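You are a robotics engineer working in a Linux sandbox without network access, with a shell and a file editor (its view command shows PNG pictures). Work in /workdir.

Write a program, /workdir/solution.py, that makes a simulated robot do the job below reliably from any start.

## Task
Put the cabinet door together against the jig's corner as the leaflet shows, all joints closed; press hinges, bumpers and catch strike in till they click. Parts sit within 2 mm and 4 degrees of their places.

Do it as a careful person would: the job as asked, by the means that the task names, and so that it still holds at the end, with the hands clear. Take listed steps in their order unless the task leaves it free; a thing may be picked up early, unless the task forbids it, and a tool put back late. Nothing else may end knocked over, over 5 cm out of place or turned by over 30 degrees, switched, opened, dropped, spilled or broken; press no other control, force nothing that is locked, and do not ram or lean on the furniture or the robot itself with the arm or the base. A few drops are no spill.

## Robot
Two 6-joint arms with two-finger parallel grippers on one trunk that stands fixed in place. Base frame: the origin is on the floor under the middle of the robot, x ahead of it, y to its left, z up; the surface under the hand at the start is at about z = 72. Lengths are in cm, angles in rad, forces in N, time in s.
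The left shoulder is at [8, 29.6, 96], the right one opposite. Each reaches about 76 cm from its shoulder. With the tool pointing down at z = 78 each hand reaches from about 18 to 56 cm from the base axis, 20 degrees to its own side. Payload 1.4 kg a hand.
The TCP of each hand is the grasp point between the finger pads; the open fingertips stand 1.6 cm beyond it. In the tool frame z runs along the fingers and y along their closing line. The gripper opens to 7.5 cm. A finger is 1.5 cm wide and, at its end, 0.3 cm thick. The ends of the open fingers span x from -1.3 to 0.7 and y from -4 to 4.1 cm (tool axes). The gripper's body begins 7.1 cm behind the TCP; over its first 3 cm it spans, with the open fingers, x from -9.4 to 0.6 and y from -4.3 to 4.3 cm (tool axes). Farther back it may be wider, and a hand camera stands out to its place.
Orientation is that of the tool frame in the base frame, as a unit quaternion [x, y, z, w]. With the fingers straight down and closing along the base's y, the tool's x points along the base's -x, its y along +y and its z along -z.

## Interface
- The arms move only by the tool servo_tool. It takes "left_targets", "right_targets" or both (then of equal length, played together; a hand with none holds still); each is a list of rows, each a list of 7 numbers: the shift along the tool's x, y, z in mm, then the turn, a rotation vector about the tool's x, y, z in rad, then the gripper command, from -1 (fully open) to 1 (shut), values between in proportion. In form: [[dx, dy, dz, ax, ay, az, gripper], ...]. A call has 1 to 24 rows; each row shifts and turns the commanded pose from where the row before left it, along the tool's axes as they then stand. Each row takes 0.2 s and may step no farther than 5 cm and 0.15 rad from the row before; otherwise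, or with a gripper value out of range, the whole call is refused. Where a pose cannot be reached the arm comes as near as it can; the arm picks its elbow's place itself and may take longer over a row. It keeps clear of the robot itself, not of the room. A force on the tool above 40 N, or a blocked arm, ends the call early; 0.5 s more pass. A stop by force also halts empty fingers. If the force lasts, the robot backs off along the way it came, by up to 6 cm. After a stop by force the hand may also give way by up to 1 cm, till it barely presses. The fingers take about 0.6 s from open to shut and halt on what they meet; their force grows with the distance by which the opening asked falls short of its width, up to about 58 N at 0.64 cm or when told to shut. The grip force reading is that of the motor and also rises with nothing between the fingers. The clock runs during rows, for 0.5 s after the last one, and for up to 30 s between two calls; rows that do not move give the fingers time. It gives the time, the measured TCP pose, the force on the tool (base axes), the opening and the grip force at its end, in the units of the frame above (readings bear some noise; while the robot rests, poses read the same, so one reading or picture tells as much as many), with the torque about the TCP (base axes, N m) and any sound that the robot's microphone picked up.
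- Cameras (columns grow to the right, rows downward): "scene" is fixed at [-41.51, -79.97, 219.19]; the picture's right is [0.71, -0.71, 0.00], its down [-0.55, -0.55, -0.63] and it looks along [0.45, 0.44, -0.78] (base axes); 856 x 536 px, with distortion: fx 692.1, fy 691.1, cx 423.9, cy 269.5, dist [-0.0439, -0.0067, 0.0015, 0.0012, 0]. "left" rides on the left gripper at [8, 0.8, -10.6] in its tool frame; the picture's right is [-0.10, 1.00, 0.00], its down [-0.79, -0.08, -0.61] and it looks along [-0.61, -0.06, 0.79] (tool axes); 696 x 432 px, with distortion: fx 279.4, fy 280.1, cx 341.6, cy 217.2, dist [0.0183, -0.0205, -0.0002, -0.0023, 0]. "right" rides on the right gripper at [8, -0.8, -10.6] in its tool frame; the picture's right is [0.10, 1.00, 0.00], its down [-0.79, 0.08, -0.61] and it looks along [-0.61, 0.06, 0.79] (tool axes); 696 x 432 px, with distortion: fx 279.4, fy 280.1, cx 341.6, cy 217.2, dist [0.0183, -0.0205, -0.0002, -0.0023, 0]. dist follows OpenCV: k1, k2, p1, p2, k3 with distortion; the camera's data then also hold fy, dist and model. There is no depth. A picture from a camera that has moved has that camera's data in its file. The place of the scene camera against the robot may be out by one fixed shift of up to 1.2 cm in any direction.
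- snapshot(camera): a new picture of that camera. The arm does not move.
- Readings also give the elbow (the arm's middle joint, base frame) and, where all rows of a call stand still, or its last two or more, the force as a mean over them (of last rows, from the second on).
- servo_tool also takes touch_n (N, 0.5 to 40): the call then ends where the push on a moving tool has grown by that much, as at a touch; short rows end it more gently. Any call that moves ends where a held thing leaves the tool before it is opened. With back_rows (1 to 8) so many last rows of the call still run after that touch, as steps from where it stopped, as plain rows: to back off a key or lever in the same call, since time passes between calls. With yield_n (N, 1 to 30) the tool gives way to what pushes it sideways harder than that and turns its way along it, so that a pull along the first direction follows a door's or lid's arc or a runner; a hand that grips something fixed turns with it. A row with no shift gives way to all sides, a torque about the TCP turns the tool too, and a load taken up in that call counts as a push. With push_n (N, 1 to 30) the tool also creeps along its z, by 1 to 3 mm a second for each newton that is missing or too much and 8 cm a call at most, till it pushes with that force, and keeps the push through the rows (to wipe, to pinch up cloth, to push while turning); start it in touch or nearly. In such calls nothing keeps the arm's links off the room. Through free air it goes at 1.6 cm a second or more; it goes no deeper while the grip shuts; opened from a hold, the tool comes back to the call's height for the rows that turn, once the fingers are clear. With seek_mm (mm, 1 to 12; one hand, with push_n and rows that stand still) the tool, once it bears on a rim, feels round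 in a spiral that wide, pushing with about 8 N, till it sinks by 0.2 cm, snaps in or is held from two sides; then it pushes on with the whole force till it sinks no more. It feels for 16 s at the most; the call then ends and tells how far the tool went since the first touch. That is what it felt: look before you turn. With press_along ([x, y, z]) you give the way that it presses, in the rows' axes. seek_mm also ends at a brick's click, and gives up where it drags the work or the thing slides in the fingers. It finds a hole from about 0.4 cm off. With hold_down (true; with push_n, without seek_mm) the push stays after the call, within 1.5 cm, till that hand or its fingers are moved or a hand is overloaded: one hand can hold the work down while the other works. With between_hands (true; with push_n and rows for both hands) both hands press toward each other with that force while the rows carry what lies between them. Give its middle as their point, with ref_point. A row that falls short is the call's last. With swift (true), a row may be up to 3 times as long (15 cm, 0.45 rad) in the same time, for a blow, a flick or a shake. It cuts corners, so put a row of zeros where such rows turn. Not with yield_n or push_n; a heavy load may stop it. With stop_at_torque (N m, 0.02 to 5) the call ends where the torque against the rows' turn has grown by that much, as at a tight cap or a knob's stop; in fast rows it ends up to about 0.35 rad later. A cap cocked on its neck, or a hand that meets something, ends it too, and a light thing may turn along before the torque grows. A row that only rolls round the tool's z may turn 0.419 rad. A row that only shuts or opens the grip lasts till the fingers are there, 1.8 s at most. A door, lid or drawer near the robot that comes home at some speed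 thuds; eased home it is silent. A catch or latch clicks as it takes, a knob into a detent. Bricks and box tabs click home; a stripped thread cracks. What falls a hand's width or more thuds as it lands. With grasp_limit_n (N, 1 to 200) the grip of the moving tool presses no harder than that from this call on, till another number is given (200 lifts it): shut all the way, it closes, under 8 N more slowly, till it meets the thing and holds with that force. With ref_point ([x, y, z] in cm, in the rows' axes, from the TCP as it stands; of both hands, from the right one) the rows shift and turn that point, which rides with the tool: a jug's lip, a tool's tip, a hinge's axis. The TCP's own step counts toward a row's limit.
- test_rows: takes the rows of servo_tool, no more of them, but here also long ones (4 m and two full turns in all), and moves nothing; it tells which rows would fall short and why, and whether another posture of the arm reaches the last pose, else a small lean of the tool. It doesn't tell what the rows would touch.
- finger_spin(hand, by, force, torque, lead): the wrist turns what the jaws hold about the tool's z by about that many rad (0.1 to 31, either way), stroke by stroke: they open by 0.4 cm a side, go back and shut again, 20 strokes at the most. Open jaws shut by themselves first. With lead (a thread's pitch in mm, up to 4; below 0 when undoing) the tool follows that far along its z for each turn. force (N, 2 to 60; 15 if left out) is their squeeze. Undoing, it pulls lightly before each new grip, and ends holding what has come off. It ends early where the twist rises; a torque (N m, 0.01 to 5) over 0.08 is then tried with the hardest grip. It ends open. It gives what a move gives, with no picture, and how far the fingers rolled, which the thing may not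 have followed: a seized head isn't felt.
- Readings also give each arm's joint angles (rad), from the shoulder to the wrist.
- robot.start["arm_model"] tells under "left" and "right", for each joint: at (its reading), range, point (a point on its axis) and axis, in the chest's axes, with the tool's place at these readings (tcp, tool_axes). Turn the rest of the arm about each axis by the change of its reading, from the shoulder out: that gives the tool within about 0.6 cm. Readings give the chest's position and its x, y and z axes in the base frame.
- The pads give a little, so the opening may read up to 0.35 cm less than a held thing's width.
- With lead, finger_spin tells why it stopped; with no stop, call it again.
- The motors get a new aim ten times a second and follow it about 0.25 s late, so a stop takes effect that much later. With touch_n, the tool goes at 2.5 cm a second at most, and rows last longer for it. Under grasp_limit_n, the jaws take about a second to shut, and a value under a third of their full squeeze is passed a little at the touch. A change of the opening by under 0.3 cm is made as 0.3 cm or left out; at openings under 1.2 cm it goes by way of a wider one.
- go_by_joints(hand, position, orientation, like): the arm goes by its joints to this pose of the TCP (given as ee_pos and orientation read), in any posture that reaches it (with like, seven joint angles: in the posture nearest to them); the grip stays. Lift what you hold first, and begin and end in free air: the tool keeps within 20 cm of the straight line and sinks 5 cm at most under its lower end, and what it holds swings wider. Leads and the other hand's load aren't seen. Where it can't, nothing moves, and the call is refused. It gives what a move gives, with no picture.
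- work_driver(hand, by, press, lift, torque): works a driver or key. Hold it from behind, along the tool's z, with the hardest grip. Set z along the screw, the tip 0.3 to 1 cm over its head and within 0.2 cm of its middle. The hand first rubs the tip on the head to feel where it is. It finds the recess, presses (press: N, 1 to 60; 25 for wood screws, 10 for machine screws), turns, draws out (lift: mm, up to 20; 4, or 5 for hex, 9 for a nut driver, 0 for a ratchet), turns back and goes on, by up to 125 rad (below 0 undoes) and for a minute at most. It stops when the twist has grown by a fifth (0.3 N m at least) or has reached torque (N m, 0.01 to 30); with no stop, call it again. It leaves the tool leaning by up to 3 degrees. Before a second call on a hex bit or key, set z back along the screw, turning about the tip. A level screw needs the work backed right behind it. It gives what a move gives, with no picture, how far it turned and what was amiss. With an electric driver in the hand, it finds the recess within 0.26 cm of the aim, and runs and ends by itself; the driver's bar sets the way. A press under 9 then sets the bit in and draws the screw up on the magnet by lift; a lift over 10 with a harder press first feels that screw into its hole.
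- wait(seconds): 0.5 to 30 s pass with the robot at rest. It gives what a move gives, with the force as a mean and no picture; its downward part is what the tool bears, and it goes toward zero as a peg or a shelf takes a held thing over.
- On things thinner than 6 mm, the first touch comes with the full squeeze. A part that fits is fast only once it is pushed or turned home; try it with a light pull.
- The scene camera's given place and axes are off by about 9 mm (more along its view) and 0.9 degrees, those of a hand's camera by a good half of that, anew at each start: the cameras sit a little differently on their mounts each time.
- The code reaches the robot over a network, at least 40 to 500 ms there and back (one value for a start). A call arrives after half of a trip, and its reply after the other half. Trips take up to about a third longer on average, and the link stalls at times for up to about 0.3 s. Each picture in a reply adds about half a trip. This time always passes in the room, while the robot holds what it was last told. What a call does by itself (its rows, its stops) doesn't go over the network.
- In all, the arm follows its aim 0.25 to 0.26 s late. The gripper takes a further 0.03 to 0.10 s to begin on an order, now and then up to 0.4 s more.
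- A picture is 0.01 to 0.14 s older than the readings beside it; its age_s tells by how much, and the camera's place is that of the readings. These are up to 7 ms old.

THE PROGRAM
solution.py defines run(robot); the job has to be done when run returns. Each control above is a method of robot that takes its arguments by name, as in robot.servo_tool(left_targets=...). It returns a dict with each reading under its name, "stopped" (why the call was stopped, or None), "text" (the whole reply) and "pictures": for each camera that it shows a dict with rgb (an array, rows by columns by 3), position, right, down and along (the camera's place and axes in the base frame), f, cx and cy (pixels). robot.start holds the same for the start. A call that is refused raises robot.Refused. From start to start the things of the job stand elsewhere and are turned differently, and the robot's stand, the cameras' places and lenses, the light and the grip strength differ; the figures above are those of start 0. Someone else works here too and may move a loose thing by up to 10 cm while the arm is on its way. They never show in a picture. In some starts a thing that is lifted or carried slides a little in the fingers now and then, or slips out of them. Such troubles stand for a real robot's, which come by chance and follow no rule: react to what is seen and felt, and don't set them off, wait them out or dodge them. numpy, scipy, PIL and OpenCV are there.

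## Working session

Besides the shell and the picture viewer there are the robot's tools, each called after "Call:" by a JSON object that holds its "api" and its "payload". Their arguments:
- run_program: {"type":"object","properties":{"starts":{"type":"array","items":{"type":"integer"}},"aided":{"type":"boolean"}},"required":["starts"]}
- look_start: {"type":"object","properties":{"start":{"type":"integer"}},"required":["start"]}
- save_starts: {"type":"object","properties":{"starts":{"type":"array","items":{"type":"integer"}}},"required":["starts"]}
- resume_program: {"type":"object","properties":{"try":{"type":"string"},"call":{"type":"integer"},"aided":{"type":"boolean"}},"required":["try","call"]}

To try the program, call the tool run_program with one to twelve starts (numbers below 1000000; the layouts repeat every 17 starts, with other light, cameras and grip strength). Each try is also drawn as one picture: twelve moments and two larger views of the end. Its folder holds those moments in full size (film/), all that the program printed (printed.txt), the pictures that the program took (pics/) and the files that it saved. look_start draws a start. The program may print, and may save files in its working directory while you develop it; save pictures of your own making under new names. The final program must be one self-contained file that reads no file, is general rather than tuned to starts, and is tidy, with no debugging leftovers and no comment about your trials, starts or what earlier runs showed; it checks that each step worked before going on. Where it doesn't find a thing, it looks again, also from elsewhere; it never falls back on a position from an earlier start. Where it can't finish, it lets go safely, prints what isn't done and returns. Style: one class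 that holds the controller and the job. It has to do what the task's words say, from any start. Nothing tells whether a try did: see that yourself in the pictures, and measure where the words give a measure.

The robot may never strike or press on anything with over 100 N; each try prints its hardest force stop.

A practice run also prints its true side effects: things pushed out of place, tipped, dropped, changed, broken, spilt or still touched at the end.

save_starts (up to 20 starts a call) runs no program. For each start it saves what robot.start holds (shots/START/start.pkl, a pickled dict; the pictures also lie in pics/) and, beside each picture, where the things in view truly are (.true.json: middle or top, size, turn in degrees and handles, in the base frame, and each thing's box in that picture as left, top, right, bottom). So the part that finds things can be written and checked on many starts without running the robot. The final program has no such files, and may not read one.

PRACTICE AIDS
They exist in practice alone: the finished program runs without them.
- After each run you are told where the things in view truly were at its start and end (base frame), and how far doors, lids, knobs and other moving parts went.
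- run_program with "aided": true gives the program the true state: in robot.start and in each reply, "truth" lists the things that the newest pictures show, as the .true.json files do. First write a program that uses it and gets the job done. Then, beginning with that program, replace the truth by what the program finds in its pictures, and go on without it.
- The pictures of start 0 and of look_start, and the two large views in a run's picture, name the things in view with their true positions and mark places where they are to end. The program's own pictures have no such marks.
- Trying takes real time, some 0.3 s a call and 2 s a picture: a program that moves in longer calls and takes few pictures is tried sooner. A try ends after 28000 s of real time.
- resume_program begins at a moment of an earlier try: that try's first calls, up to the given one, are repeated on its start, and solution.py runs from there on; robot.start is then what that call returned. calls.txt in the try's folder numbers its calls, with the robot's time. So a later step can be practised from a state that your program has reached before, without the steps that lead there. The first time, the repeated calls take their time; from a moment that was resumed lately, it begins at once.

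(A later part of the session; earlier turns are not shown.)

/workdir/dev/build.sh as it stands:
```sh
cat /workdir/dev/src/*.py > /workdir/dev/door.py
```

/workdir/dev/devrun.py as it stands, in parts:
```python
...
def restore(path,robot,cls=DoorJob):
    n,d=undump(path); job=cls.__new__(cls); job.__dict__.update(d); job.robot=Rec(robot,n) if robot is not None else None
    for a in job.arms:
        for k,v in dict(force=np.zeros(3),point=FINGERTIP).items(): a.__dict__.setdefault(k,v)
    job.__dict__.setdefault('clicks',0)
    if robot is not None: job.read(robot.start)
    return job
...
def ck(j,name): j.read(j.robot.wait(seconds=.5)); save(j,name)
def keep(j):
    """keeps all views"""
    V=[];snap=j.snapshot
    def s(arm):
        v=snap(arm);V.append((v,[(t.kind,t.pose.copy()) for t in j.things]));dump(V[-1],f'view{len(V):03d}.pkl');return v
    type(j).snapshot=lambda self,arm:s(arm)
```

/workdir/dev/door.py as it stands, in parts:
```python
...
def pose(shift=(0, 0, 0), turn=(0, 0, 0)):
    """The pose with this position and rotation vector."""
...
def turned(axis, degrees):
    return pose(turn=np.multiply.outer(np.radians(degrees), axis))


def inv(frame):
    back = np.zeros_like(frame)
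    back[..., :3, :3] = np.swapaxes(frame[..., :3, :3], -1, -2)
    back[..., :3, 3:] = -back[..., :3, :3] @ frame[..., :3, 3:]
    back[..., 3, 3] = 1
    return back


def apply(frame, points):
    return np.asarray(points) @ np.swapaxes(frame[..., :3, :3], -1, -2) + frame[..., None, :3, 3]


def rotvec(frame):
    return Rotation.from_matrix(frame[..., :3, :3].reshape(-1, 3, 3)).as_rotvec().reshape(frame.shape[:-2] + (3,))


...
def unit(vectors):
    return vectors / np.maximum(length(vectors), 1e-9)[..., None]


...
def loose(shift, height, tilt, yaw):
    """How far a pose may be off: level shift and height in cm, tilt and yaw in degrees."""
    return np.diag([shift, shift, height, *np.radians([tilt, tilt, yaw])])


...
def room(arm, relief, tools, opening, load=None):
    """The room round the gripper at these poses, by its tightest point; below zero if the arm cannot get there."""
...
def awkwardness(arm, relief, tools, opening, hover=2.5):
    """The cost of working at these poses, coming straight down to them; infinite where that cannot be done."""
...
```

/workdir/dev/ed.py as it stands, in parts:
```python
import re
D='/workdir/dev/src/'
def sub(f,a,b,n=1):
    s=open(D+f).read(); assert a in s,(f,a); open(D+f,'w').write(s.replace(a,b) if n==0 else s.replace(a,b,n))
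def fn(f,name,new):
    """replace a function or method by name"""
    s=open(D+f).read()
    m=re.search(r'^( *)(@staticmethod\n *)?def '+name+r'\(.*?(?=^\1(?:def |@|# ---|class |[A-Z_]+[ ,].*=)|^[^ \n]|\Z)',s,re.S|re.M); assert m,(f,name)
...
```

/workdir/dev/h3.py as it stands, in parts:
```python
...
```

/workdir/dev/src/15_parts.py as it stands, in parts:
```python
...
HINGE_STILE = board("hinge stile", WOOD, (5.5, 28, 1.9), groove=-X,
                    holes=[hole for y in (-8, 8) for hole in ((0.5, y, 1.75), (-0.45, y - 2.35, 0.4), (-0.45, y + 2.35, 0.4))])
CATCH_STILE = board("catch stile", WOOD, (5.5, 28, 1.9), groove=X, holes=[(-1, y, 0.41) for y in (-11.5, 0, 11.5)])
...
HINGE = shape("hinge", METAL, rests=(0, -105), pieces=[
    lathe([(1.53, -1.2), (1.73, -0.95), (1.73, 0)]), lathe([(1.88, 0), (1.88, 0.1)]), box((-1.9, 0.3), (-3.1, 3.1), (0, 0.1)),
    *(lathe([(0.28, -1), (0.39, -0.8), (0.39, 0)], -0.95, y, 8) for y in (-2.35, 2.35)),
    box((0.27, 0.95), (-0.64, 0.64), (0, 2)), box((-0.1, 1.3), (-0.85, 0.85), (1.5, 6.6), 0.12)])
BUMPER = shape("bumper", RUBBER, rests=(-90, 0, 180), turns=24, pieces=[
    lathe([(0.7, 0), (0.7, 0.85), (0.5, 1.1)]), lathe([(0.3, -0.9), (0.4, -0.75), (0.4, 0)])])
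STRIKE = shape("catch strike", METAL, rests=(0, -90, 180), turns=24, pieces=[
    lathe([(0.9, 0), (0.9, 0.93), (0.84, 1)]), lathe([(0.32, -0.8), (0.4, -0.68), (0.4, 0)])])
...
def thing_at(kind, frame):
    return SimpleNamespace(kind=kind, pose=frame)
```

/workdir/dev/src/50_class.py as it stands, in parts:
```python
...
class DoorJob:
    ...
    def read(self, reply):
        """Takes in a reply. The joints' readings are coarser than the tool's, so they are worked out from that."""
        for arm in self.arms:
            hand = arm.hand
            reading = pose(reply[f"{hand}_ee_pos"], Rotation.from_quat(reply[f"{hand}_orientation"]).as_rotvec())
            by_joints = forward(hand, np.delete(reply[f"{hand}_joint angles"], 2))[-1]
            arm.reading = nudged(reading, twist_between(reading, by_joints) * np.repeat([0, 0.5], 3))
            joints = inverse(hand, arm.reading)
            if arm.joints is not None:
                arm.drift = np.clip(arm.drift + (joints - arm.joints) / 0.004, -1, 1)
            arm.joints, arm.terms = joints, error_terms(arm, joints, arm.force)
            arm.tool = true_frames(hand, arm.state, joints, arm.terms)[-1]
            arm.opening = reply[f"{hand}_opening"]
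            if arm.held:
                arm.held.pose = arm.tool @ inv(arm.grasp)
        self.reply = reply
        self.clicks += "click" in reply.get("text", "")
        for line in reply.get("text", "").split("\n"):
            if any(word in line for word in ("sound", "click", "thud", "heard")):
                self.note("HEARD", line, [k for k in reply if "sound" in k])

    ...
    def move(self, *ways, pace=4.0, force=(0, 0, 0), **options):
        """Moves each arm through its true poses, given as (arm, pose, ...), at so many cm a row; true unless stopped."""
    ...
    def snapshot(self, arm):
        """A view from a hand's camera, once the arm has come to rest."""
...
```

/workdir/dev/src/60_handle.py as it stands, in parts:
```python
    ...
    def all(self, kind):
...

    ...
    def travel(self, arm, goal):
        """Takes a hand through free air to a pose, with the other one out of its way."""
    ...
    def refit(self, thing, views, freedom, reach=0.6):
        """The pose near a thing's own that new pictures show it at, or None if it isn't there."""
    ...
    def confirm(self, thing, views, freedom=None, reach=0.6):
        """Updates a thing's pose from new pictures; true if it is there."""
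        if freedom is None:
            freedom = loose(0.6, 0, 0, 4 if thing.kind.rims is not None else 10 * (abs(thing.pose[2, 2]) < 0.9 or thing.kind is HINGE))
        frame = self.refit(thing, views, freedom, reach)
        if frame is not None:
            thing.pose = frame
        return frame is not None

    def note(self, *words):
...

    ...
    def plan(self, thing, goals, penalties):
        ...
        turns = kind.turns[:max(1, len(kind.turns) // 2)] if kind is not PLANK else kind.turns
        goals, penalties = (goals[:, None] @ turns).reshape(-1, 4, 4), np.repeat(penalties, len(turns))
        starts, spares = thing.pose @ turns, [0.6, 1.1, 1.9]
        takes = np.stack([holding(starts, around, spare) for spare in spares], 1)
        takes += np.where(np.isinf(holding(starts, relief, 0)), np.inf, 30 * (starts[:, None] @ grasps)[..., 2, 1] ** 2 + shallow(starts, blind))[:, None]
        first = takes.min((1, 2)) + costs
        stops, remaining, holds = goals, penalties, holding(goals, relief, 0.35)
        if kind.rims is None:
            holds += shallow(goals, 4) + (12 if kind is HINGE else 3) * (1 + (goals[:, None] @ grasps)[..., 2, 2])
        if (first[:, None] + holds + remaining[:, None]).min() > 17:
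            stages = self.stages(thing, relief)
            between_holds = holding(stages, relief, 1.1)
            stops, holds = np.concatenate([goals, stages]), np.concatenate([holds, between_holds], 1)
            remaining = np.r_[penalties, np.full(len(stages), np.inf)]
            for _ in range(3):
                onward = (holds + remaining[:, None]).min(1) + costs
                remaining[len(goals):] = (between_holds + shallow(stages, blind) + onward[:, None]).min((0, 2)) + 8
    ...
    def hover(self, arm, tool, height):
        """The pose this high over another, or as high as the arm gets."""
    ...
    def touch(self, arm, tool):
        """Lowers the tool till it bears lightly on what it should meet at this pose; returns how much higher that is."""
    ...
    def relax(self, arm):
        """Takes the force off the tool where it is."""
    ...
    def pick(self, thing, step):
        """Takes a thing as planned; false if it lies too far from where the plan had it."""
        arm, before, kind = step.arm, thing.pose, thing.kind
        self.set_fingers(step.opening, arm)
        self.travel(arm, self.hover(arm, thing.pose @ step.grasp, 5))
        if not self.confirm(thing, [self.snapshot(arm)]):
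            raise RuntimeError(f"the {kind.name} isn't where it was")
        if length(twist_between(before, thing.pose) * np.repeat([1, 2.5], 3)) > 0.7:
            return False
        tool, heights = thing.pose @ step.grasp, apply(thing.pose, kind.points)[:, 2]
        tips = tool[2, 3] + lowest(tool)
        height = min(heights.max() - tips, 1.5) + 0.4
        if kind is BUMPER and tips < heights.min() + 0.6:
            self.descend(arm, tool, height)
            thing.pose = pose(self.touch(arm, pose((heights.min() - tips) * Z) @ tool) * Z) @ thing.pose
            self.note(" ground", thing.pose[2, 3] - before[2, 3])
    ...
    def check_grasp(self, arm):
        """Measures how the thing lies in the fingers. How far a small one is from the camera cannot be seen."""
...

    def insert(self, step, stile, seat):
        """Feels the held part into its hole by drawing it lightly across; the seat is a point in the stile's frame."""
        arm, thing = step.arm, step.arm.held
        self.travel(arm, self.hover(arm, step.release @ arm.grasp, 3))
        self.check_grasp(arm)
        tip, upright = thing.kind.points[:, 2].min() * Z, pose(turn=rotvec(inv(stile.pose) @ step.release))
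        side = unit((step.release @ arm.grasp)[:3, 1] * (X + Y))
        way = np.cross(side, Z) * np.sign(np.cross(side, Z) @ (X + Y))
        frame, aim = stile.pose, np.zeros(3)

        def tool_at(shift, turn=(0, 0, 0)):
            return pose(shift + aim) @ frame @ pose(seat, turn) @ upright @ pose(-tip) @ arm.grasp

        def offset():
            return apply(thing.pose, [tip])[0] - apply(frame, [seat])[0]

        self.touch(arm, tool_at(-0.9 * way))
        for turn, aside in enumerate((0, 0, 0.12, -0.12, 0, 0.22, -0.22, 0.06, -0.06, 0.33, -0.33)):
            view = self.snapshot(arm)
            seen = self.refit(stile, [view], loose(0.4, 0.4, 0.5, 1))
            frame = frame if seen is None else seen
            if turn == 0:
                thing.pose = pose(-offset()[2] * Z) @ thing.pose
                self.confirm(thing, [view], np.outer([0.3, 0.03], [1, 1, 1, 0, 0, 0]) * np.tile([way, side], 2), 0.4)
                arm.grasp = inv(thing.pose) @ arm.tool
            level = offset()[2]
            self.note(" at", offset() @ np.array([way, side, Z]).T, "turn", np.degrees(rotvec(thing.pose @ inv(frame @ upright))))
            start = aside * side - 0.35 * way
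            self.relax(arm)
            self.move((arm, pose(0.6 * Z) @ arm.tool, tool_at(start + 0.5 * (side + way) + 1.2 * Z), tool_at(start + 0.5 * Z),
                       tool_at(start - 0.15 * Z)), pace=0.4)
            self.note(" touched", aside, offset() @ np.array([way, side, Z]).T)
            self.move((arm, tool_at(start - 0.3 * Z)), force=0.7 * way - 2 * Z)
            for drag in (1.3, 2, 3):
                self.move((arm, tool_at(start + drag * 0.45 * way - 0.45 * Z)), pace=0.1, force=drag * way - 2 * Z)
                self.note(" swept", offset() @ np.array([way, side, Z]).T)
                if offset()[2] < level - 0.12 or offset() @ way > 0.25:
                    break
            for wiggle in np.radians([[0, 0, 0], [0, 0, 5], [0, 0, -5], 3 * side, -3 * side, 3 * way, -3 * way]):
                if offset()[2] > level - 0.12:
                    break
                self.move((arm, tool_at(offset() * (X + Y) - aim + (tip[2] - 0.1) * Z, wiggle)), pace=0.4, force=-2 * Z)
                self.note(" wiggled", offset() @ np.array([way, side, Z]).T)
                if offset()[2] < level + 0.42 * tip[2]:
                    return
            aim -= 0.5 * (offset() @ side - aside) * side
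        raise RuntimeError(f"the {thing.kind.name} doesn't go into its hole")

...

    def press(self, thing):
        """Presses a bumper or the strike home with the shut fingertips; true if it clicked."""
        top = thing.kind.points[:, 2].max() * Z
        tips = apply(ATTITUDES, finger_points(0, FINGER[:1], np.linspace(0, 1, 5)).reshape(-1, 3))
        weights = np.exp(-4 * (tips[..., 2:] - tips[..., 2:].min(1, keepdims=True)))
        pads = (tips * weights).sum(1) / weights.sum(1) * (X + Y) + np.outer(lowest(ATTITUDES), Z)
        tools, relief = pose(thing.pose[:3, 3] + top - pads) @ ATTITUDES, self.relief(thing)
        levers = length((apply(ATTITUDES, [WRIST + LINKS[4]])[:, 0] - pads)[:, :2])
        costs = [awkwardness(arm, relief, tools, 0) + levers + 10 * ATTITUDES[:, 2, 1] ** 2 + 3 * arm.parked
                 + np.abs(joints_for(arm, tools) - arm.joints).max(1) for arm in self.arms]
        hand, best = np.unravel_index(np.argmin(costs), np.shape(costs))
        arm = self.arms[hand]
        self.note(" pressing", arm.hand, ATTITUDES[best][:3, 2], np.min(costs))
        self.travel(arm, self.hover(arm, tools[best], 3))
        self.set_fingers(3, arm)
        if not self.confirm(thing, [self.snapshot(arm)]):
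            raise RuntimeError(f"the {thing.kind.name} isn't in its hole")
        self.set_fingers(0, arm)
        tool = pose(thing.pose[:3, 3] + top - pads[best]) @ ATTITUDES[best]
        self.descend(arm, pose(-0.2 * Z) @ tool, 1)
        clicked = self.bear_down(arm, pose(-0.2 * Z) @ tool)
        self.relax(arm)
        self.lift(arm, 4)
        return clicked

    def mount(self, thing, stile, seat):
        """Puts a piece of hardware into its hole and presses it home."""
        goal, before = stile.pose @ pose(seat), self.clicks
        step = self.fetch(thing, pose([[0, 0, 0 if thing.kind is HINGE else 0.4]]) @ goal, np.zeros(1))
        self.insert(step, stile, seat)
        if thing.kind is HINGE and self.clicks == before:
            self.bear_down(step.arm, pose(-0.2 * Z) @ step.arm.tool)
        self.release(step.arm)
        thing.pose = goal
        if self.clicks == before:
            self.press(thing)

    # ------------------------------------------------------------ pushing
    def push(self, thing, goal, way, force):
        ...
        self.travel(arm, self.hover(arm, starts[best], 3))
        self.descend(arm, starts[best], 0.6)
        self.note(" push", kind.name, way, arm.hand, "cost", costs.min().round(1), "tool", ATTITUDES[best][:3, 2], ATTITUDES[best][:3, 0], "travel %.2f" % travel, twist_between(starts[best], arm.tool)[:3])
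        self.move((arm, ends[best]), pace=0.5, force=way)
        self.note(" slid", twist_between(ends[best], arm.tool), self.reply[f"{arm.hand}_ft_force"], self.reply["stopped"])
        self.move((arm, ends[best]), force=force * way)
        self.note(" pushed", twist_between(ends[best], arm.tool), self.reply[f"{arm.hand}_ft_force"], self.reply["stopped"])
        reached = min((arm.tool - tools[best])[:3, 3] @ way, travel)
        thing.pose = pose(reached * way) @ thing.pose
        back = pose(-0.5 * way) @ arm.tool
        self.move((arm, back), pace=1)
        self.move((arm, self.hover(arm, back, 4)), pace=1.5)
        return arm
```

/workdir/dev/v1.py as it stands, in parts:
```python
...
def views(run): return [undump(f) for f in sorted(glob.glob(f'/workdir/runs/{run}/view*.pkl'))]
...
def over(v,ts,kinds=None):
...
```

```bash
cd /workdir/dev; head -42 /workdir/runs/030_start7/printed.txt | cut -c1-230; python3 - <<'E'
from v1 import *
V=views('030_start7');print(len(V))
show([over(*V[i])[90:350,160:560] for i in range(len(V))][3:],4,1,labels=list(range(3,30)))
E
```

```text
[668] plan catch strike r 3.1 = 1.3+0.5+1.3+0.0 GOAL [-21.2 -14.    2.3] 1.0 z [ 0.06 -0.25 -0.97] [-0.26  0.   -0.97] cam 0.3 0.3 w 1.8 1.1
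[675]   fit catch strike 1.13 [0.15 0.06 0.   0.   0.   0.  ] [ -0.09 -41.9    0.31]
[681]  closed 1.62 [-0.08 -0.01 -0.05  0.    0.   -0.  ]
[684]   fit catch strike 0.7 [ 0.04 -0.11 -0.05  0.   -0.   -0.  ] [ -0.16 -41.96   4.17]
[684]  in hand True 1.62 [-0.    0.01  1.66]
[691]   fit catch strike 0.53 [-0.02 -0.   -0.01 -0.   -0.   -0.  ] [-21.08 -13.94   5.43]
[691]  in hand True 1.62 [0.02 0.01 1.67]
[697]   fit catch stile 0.83 [ 0.24 -0.03  0.08 -0.    0.01 -0.  ] [-20.01 -14.03   1.03]
[697]   fit catch strike 0.71 [ 0.01 -0.    0.    0.    0.    0.  ] [-22.1  -14.04   2.79]
[697]  at [-1.1  -0.02  0.  ] turn [ 0.17 -0.26  0.09]
[702]  touched 0 [-0.17  0.08 -0.1 ]
[706]  swept [ 0.03 -0.01 -0.62]
[707]  wiggled [ 0.02  0.03 -0.63]
[712]  pressing right [ 0.25 -0.07 -0.97] 4.0405008685642745
[717]   fit catch strike 0.8 [ 0.26 -0.09  0.    0.    0.    0.  ] [-20.99 -14.09   1.9 ]
[726]  press 6 [-0.03 -0.03  0.23] [-0.6, -0.3, 7.6]
[727] HEARD heard: snap []
[727]  press 12 [ 0.01 -0.07  0.12] [-2.0, -1.5, 14.5]
[728] STOPPED None ["right hand out of reach, approached as far as the arm can: row 1 (row 1: the arm would meet the robot's body; short by 0.6 cm and 0.017 rad)"]
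[729]  press 17 [ 0.   -0.1   0.18] [1.5, 3.0, 1.3]
CHECKPOINT s call 479 t 733.3
[733] plan bumper r 28.8 = 6.0+2.2+1.4+19.1 stage [-16.5   5.    0.1] 0.0 z [ 0.5   0.01 -0.87] [ 0.    0.5  -0.87] cam -0.5 -0.5 w 1.4 1.9
[745]   fit bumper 0.62 [ 0.44  0.1   0.   -0.   -0.    0.01] [ 13.94 -45.24  -0.04]
[760]  ground 0.2884115557246232
[762]   fit bumper 0.64 [ 0.03 -0.11  0.    0.   -0.    0.02] [ 13.97 -45.35   0.25]
[770]  closed 1.26 [-0.06  0.06 -0.02  0.    0.    0.  ]
[774]   fit bumper 0.79 [-0.04 -0.   -0.08 -0.    0.    0.  ] [ 13.88 -45.3    4.23]
[774]  in hand True 1.26 [ 1.29 -0.   -0.3 ]
[786]   fit bumper 0.59 [-0.   -0.08 -0.17 -0.    0.   -0.  ] [-16.35   4.77   2.93]
[786]  in hand True 1.26 [ 1.46  0.   -0.21]
[793]  put -0.07101415571239866 [ 0.07  0.15 -0.07  0.   -0.    0.  ]
[797] plan bumper l 11.1 = 2.1+2.1+6.9+0.0 GOAL [-21.2 -25.5   2.3] 1.0 z [-0.   -0.61 -0.79] [ 0.4  -0.69 -0.61] cam 0.6 -0.8 w 1.4 1.1
[813]   fit bumper 0.65 [-0.09 -0.06  0.   -0.   -0.    0.04] [-16.49   5.     0.1 ]
[827]  ground -0.19349422837852703
[828]   fit bumper 0.84 [ 0.07 -0.    0.    0.   -0.   -0.07] [-16.41   5.    -0.09]
[838]  closed 1.26 [-0.02  0.    0.   -0.    0.    0.  ]
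[841]   fit bumper 0.59 [-0.   -0.04 -0.02  0.03 -0.   -0.  ] [-16.57   4.96   3.77]
[841]  in hand True 1.26 [ 1.26 -0.    1.27]
[850]   fit bumper 0.12 [-0.   -0.01  0.01 -0.01 -0.01 -0.  ] [-20.88 -25.53   5.29]
[850]  in hand False 1.26 [ 1.26 -0.    1.27]
[855]   fit catch stile 0.73 [-0.07 -0.07  0.01 -0.   -0.    0.  ] [-20.32 -14.07   0.96]
[855]   fit bumper 0.09 [-0.03  0.05  0.    0.    0.    0.  ] [-20.59 -26.73   2.83]
15
```

View /workdir/v/a.png

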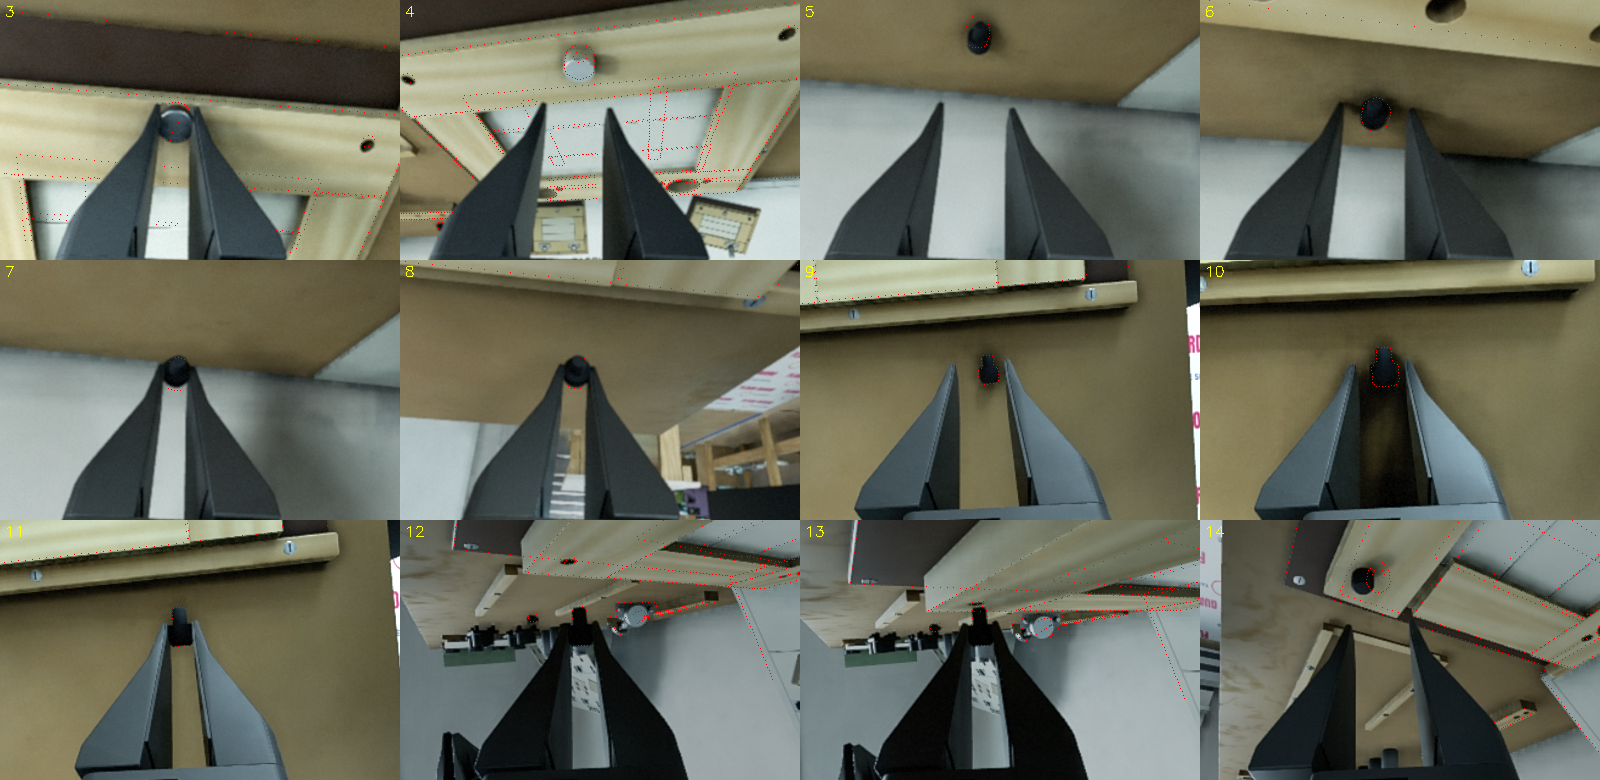

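```bash
cd /workdir/dev; cat > /tmp/e.py <<'E'
import sys; sys.path.insert(0,'/workdir/dev')
from ed import *
F='60_handle.py'
sub('50_class.py','''        self.clicks += "click" in reply.get("text", "")
''','''        heard = reply.get("text", "").partition("heard:")[2].partition("\\n")[0]
        self.clicks += "snap" in heard or "click" in heard
''')
sub('15_parts.py','return SimpleNamespace(kind=kind, pose=frame)','''return SimpleNamespace(kind=kind, pose=frame, riders=[])


def shift_to(thing, frame):
    """Gives a thing a new pose; the hardware that sits in it goes along."""
    for rider in thing.riders:
        rider.pose = frame @ inv(thing.pose) @ rider.pose
    thing.pose = frame''')
sub(F,'''        if frame is not None:
            thing.pose = frame
''','''        if frame is not None:
            shift_to(thing, frame)
''')
sub(F,"thing.pose = pose(reached * way) @ thing.pose","shift_to(thing, pose(reached * way) @ thing.pose)")
sub(F,"(12 if kind is HINGE else 3) * (1 + (goals","(12 if kind is HINGE else 24) * (1 + (goals")
fn(F,'insert','''
    def insert(self, step, stile, seat):
        """Feels the held part into its hole, a point in the stile's frame, by drawing it across toward the jig's corner."""
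        arm, thing = step.arm, step.arm.held
        self.travel(arm, self.hover(arm, step.release @ arm.grasp, 3))
        self.check_grasp(arm)
        tip, upright = thing.kind.points[:, 2].min() * Z, pose(turn=rotvec(inv(stile.pose) @ step.release))
        closing = unit((step.release @ arm.grasp)[:3, 1] * (X + Y))
        way, side, _ = turned(Z, np.clip((np.degrees(np.arctan2(closing[0], -closing[1])) + 45) % 180 - 45, 15, 75))[:3, :3].T
        frame, aim = stile.pose, np.zeros(3)

        def tool_at(shift, turn=(0, 0, 0)):
            return pose(shift + aim) @ frame @ pose(seat, turn) @ upright @ pose(-tip) @ arm.grasp

        def offset():
            return apply(thing.pose, [tip])[0] - apply(frame, [seat])[0]

        self.touch(arm, tool_at(-0.9 * way))
        for attempt, aside in enumerate((0, 0, 0.12, -0.12, 0, 0.22, -0.22, 0.06, -0.06, 0.33, -0.33)):
            view = self.snapshot(arm)
            seen = self.refit(stile, [view], loose(0.4, 0.4, 0.5, 1))
            frame = frame if seen is None else seen
            if attempt == 0:
                thing.pose = pose(-offset()[2] * Z) @ thing.pose
                self.confirm(thing, [view], np.array([[*0.3 * np.cross(closing, Z), 0, 0, 0]]), 0.4)
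                arm.grasp = inv(thing.pose) @ arm.tool
            level, start = offset()[2], aside * side - 0.35 * way
            self.note(" at", offset() @ np.array([way, side, Z]).T, "way", way, "turn", np.degrees(rotvec(thing.pose @ inv(frame @ upright))))
            self.relax(arm)
            self.move((arm, pose(0.6 * Z) @ arm.tool, tool_at(start + 0.5 * (side + way) + 1.2 * Z), tool_at(start + 0.5 * Z),
                       tool_at(start - 0.15 * Z)), pace=0.4)
            self.note(" touched", aside, offset() @ np.array([way, side, Z]).T)
            self.move((arm, tool_at(start - 0.3 * Z)), force=0.7 * way - 2 * Z)
            for drag in (1.3, 2, 3):
                self.move((arm, tool_at(start + drag * 0.45 * way - 0.45 * Z)), pace=0.1, force=drag * way - 2 * Z)
                self.note(" swept", offset() @ np.array([way, side, Z]).T)
                if offset()[2] < level - 0.12 or offset() @ way > 0.25:
                    break
            for wiggle in np.radians([0 * Z, 5 * Z, -5 * Z, 3 * side, -3 * side, 3 * way, -3 * way]):
                if level + 0.42 * tip[2] < offset()[2] < level - 0.12:
                    self.move((arm, tool_at(offset() - aim - 0.5 * Z, wiggle)), pace=0.4, force=0.7 * way - 2.5 * Z)
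                    self.note(" wiggled", offset() @ np.array([way, side, Z]).T)
            if offset()[2] < level + 0.42 * tip[2]:
                shift_to(stile, pose(np.minimum(offset(), 0) * (X + Y)) @ stile.pose)
                return
            aim -= 0.5 * (offset() @ side - aside) * side
        raise RuntimeError(f"the {thing.kind.name} doesn't go into its hole")
''')
sub(F,'''        costs = [awkwardness(arm, relief, tools, 0) + levers''','''        costs = [awkwardness(arm, relief, tools, 0) + np.where(room(arm, relief - 9, pose([-1, 0, -5]) @ tools, 0) > 0.3, 0, 9) + levers''')
sub(F,'''        if not self.confirm(thing, [self.snapshot(arm)]):
            raise RuntimeError(f"the {thing.kind.name} isn't in its hole")
''','''        views = [self.snapshot(arm)]
        self.confirm(stile, views, loose(0.6, 0.4, 0, 2), 0.8)
        if not self.confirm(thing, views, loose(0.1, 0, 0, 0)):
            raise RuntimeError(f"the {thing.kind.name} isn't in its hole")
''')
sub(F,"def press(self, thing):","def press(self, thing, stile):")
sub(F,'''        thing.pose = goal
        if self.clicks == before:
            self.press(thing)
''','''        thing.pose = stile.pose @ pose(seat)
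        stile.riders.append(thing)
        if self.clicks == before:
            self.press(thing, stile)
''')
E
python3 /tmp/e.py; sh build.sh; sed -i "s/    job.__dict__.setdefault('clicks',0)/    job.__dict__.setdefault('clicks',0)\n    for t in job.things: t.__dict__.setdefault('riders',[])/" devrun.py
cat > /workdir/solution.py <<'E'
import sys; sys.path.insert(0,'/workdir/dev')
from devrun import *
def run(robot):
    j=restore('/workdir/runs/030_start7/ck_s.pkl',robot); keep(j)
    hs,cs=j.all(HINGE_STILE)[0],j.all(CATCH_STILE)[0];cs.riders=j.all(STRIKE)
    try:
        j.mount(j.all(HINGE)[0],hs,np.array([.5,8,.95])); ck(j,'h')
        j.mount(j.all(BUMPER)[0],cs,np.array([-1,-11.5,.95])); ck(j,'b')
    except Exception:
        import traceback; traceback.print_exc(file=sys.stdout); ck(j,'x')
E
```

```text
(no output)
```

Call:
{"api": "resume_program", "payload": {"try": "030_start7", "call": 479}}

```text
start 7: the program ran to its end; ended at 736 s after 1 calls; force stops 0; side effects: none; picture: runs/031_start7/film.png
truly, at the start (base frame, cm): hinge stile middle [40.6, 30.8, 72.9], turned -1.0 degrees; catch stile middle [37.5, 21.2, 72.9], turned -179.0 degrees; door rail middle [30.2, 39.6, 72.9], turned -101.0 degrees; door rail middle [54.0, 41.6, 72.9], turned -90.0 degrees; door plank middle [34.0, -21.6, 73.2], turned 4.0 degrees; door plank middle [35.8, -28.9, 73.2], turned 4.0 degrees; door plank middle [33.3, -36.6, 73.2], turned -4.0 degrees; cup hinge middle [52.1, -35.3, 73.1], turned 18.0 degrees; cup hinge middle [59.2, -45.1, 73.1], turned 178.0 degrees; press-in bumper middle [38.7, -44.2, 72.7], turned -24.0 degrees; catch strike middle [51.4, -28.1, 72.9], turned -115.0 degrees; press-in bumper middle [65.3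, -31.5, 72.7], turned -179.0 degrees; leg socket middle [32.5, -58.5, 74.0], turned -97.0 degrees; leg socket middle [41.5, -58.5, 74.0], turned -82.0 degrees; leg socket middle [32.5, -67.5, 74.0], turned -85.0 degrees; leg socket middle [41.5, -67.5, 74.0], turned -93.0 degrees
truly, at the end (base frame, cm): hinge stile middle [49.0, 0.0, 73.5], turned -90.0 degrees; catch stile middle [31.5, -0.1, 73.5], turned -90.0 degrees; door rail middle [40.2, 11.5, 73.5], turned -90.0 degrees; door rail middle [40.2, -11.3, 73.5], turned 90.0 degrees; door plank middle [44.8, 0.1, 73.5], turned 90.0 degrees; door plank middle [40.4, 0.1, 73.5], turned 90.0 degrees; door plank middle [35.9, 0.1, 73.5], turned -90.0 degrees; cup hinge middle [52.1, -35.3, 73.1], turned 18.0 degrees; cup hinge middle [59.2, -45.1, 73.1], turned 178.0 degrees; press-in bumper middle [38.7, -44.2, 72.7], turned -24.0 degrees; catch strike middle [30.5, -0.1, 74.5], turned 139.0 degrees; press-in bumper middle [65.3, -31.5, 72.7], turned -179.0 degrees; door leaflet middle [63.4, 2.5, 85.3], turned -90.0 degrees
[733] plan hinge l inf = inf+2.2+inf+0.0 GOAL [-2.2 -6.   1.9] 1.0 z [ 0.01 -0.04 -1.  ] [-0.97  0.    0.26] cam -0.0 1.0 w 1.7 0.6
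Traceback (most recent call last):
  File "solution.py", line 7, in run
    j.mount(j.all(HINGE)[0],hs,np.array([.5,8,.95])); ck(j,'h')
    ~~~~~~~^^^^^^^^^^^^^^^^^^^^^^^^^^^^^^^^^^^^^^^^^
  File "/workdir/dev/door.py", line 1672, in mount
    step = self.fetch(thing, pose([[0, 0, 0 if thing.kind is HINGE else 0.4]]) @ goal, np.zeros(1))
  File "/workdir/dev/door.py", line 1581, in fetch
    raise RuntimeError(f"no hand gets the {thing.kind.name} to its place")
RuntimeError: no hand gets the hinge to its place
CHECKPOINT x call 480 t 736.4
```

```bash
cd /workdir; ls; ls dev dev/src; wc -l dev/src/*; cat dev/build.sh; cat solution.py
```

```text
dev
pics
runs
shots
solution.py
start0
v
dev:
G.pkl
__pycache__
an1.py
an2.py
ba0.py
ba1.py
build.sh
bund.pkl
c1.py
c2.py
c3.py
cache
cam.py
core0.py
d2.py
data.py
devbot.py
devrun.py
door.py
door_old.py
e1.pkl
e2.pkl
ed.py
eq.pkl
ev1.py
ev2.py
f1.py
f2.py
f3.py
fin2.py
fin3.py
finger.py
fingers.pkl
fit0.py
g1.py
g2.py
g3.py
g4.py
g5.py
g6.py
g7.py
h0.pkl
h1.py
h2.py
h3.py
h4.py
h5.py
h6.py
h7.py
h8.py
jig0.pkl
k1.py
kin.py
lay.pkl
lay.py
m1.py
m2.py
m3.py
m4.py
m5.py
m6.py
m7.py
m8.py
m9.py
o1.txt
o2.txt
p1.py
p2.py
p3.py
proxy.py
q1.py
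q2.py
q3.py
src
src_bak1
src_bak2
t1.py
t2.py
t3.py
t4.py
v1.py
view.py
w1.pkl
w1.txt
w2.pkl
w2.txt
wide.py

dev/src:
00_head.py
10_robot.py
15_parts.py
20_pictures.py
25_fit.py
30_find.py
40_plan.py
50_class.py
60_handle.py
99_run.py
   80 dev/src/00_head.py
  154 dev/src/10_robot.py
   92 dev/src/15_parts.py
  244 dev/src/20_pictures.py
  121 dev/src/25_fit.py
  241 dev/src/30_find.py
  148 dev/src/40_plan.py
  180 dev/src/50_class.py
  461 dev/src/60_handle.py
    4 dev/src/99_run.py
 1725 total
cat /workdir/dev/src/*.py > /workdir/dev/door.py
import sys; sys.path.insert(0,'/workdir/dev')
from devrun import *
def run(robot):
    j=restore('/workdir/runs/030_start7/ck_s.pkl',robot); keep(j)
    hs,cs=j.all(HINGE_STILE)[0],j.all(CATCH_STILE)[0];cs.riders=j.all(STRIKE)
    try:
        j.mount(j.all(HINGE)[0],hs,np.array([.5,8,.95])); ck(j,'h')
        j.mount(j.all(BUMPER)[0],cs,np.array([-1,-11.5,.95])); ck(j,'b')
    except Exception:
        import traceback; traceback.print_exc(file=sys.stdout); ck(j,'x')
```

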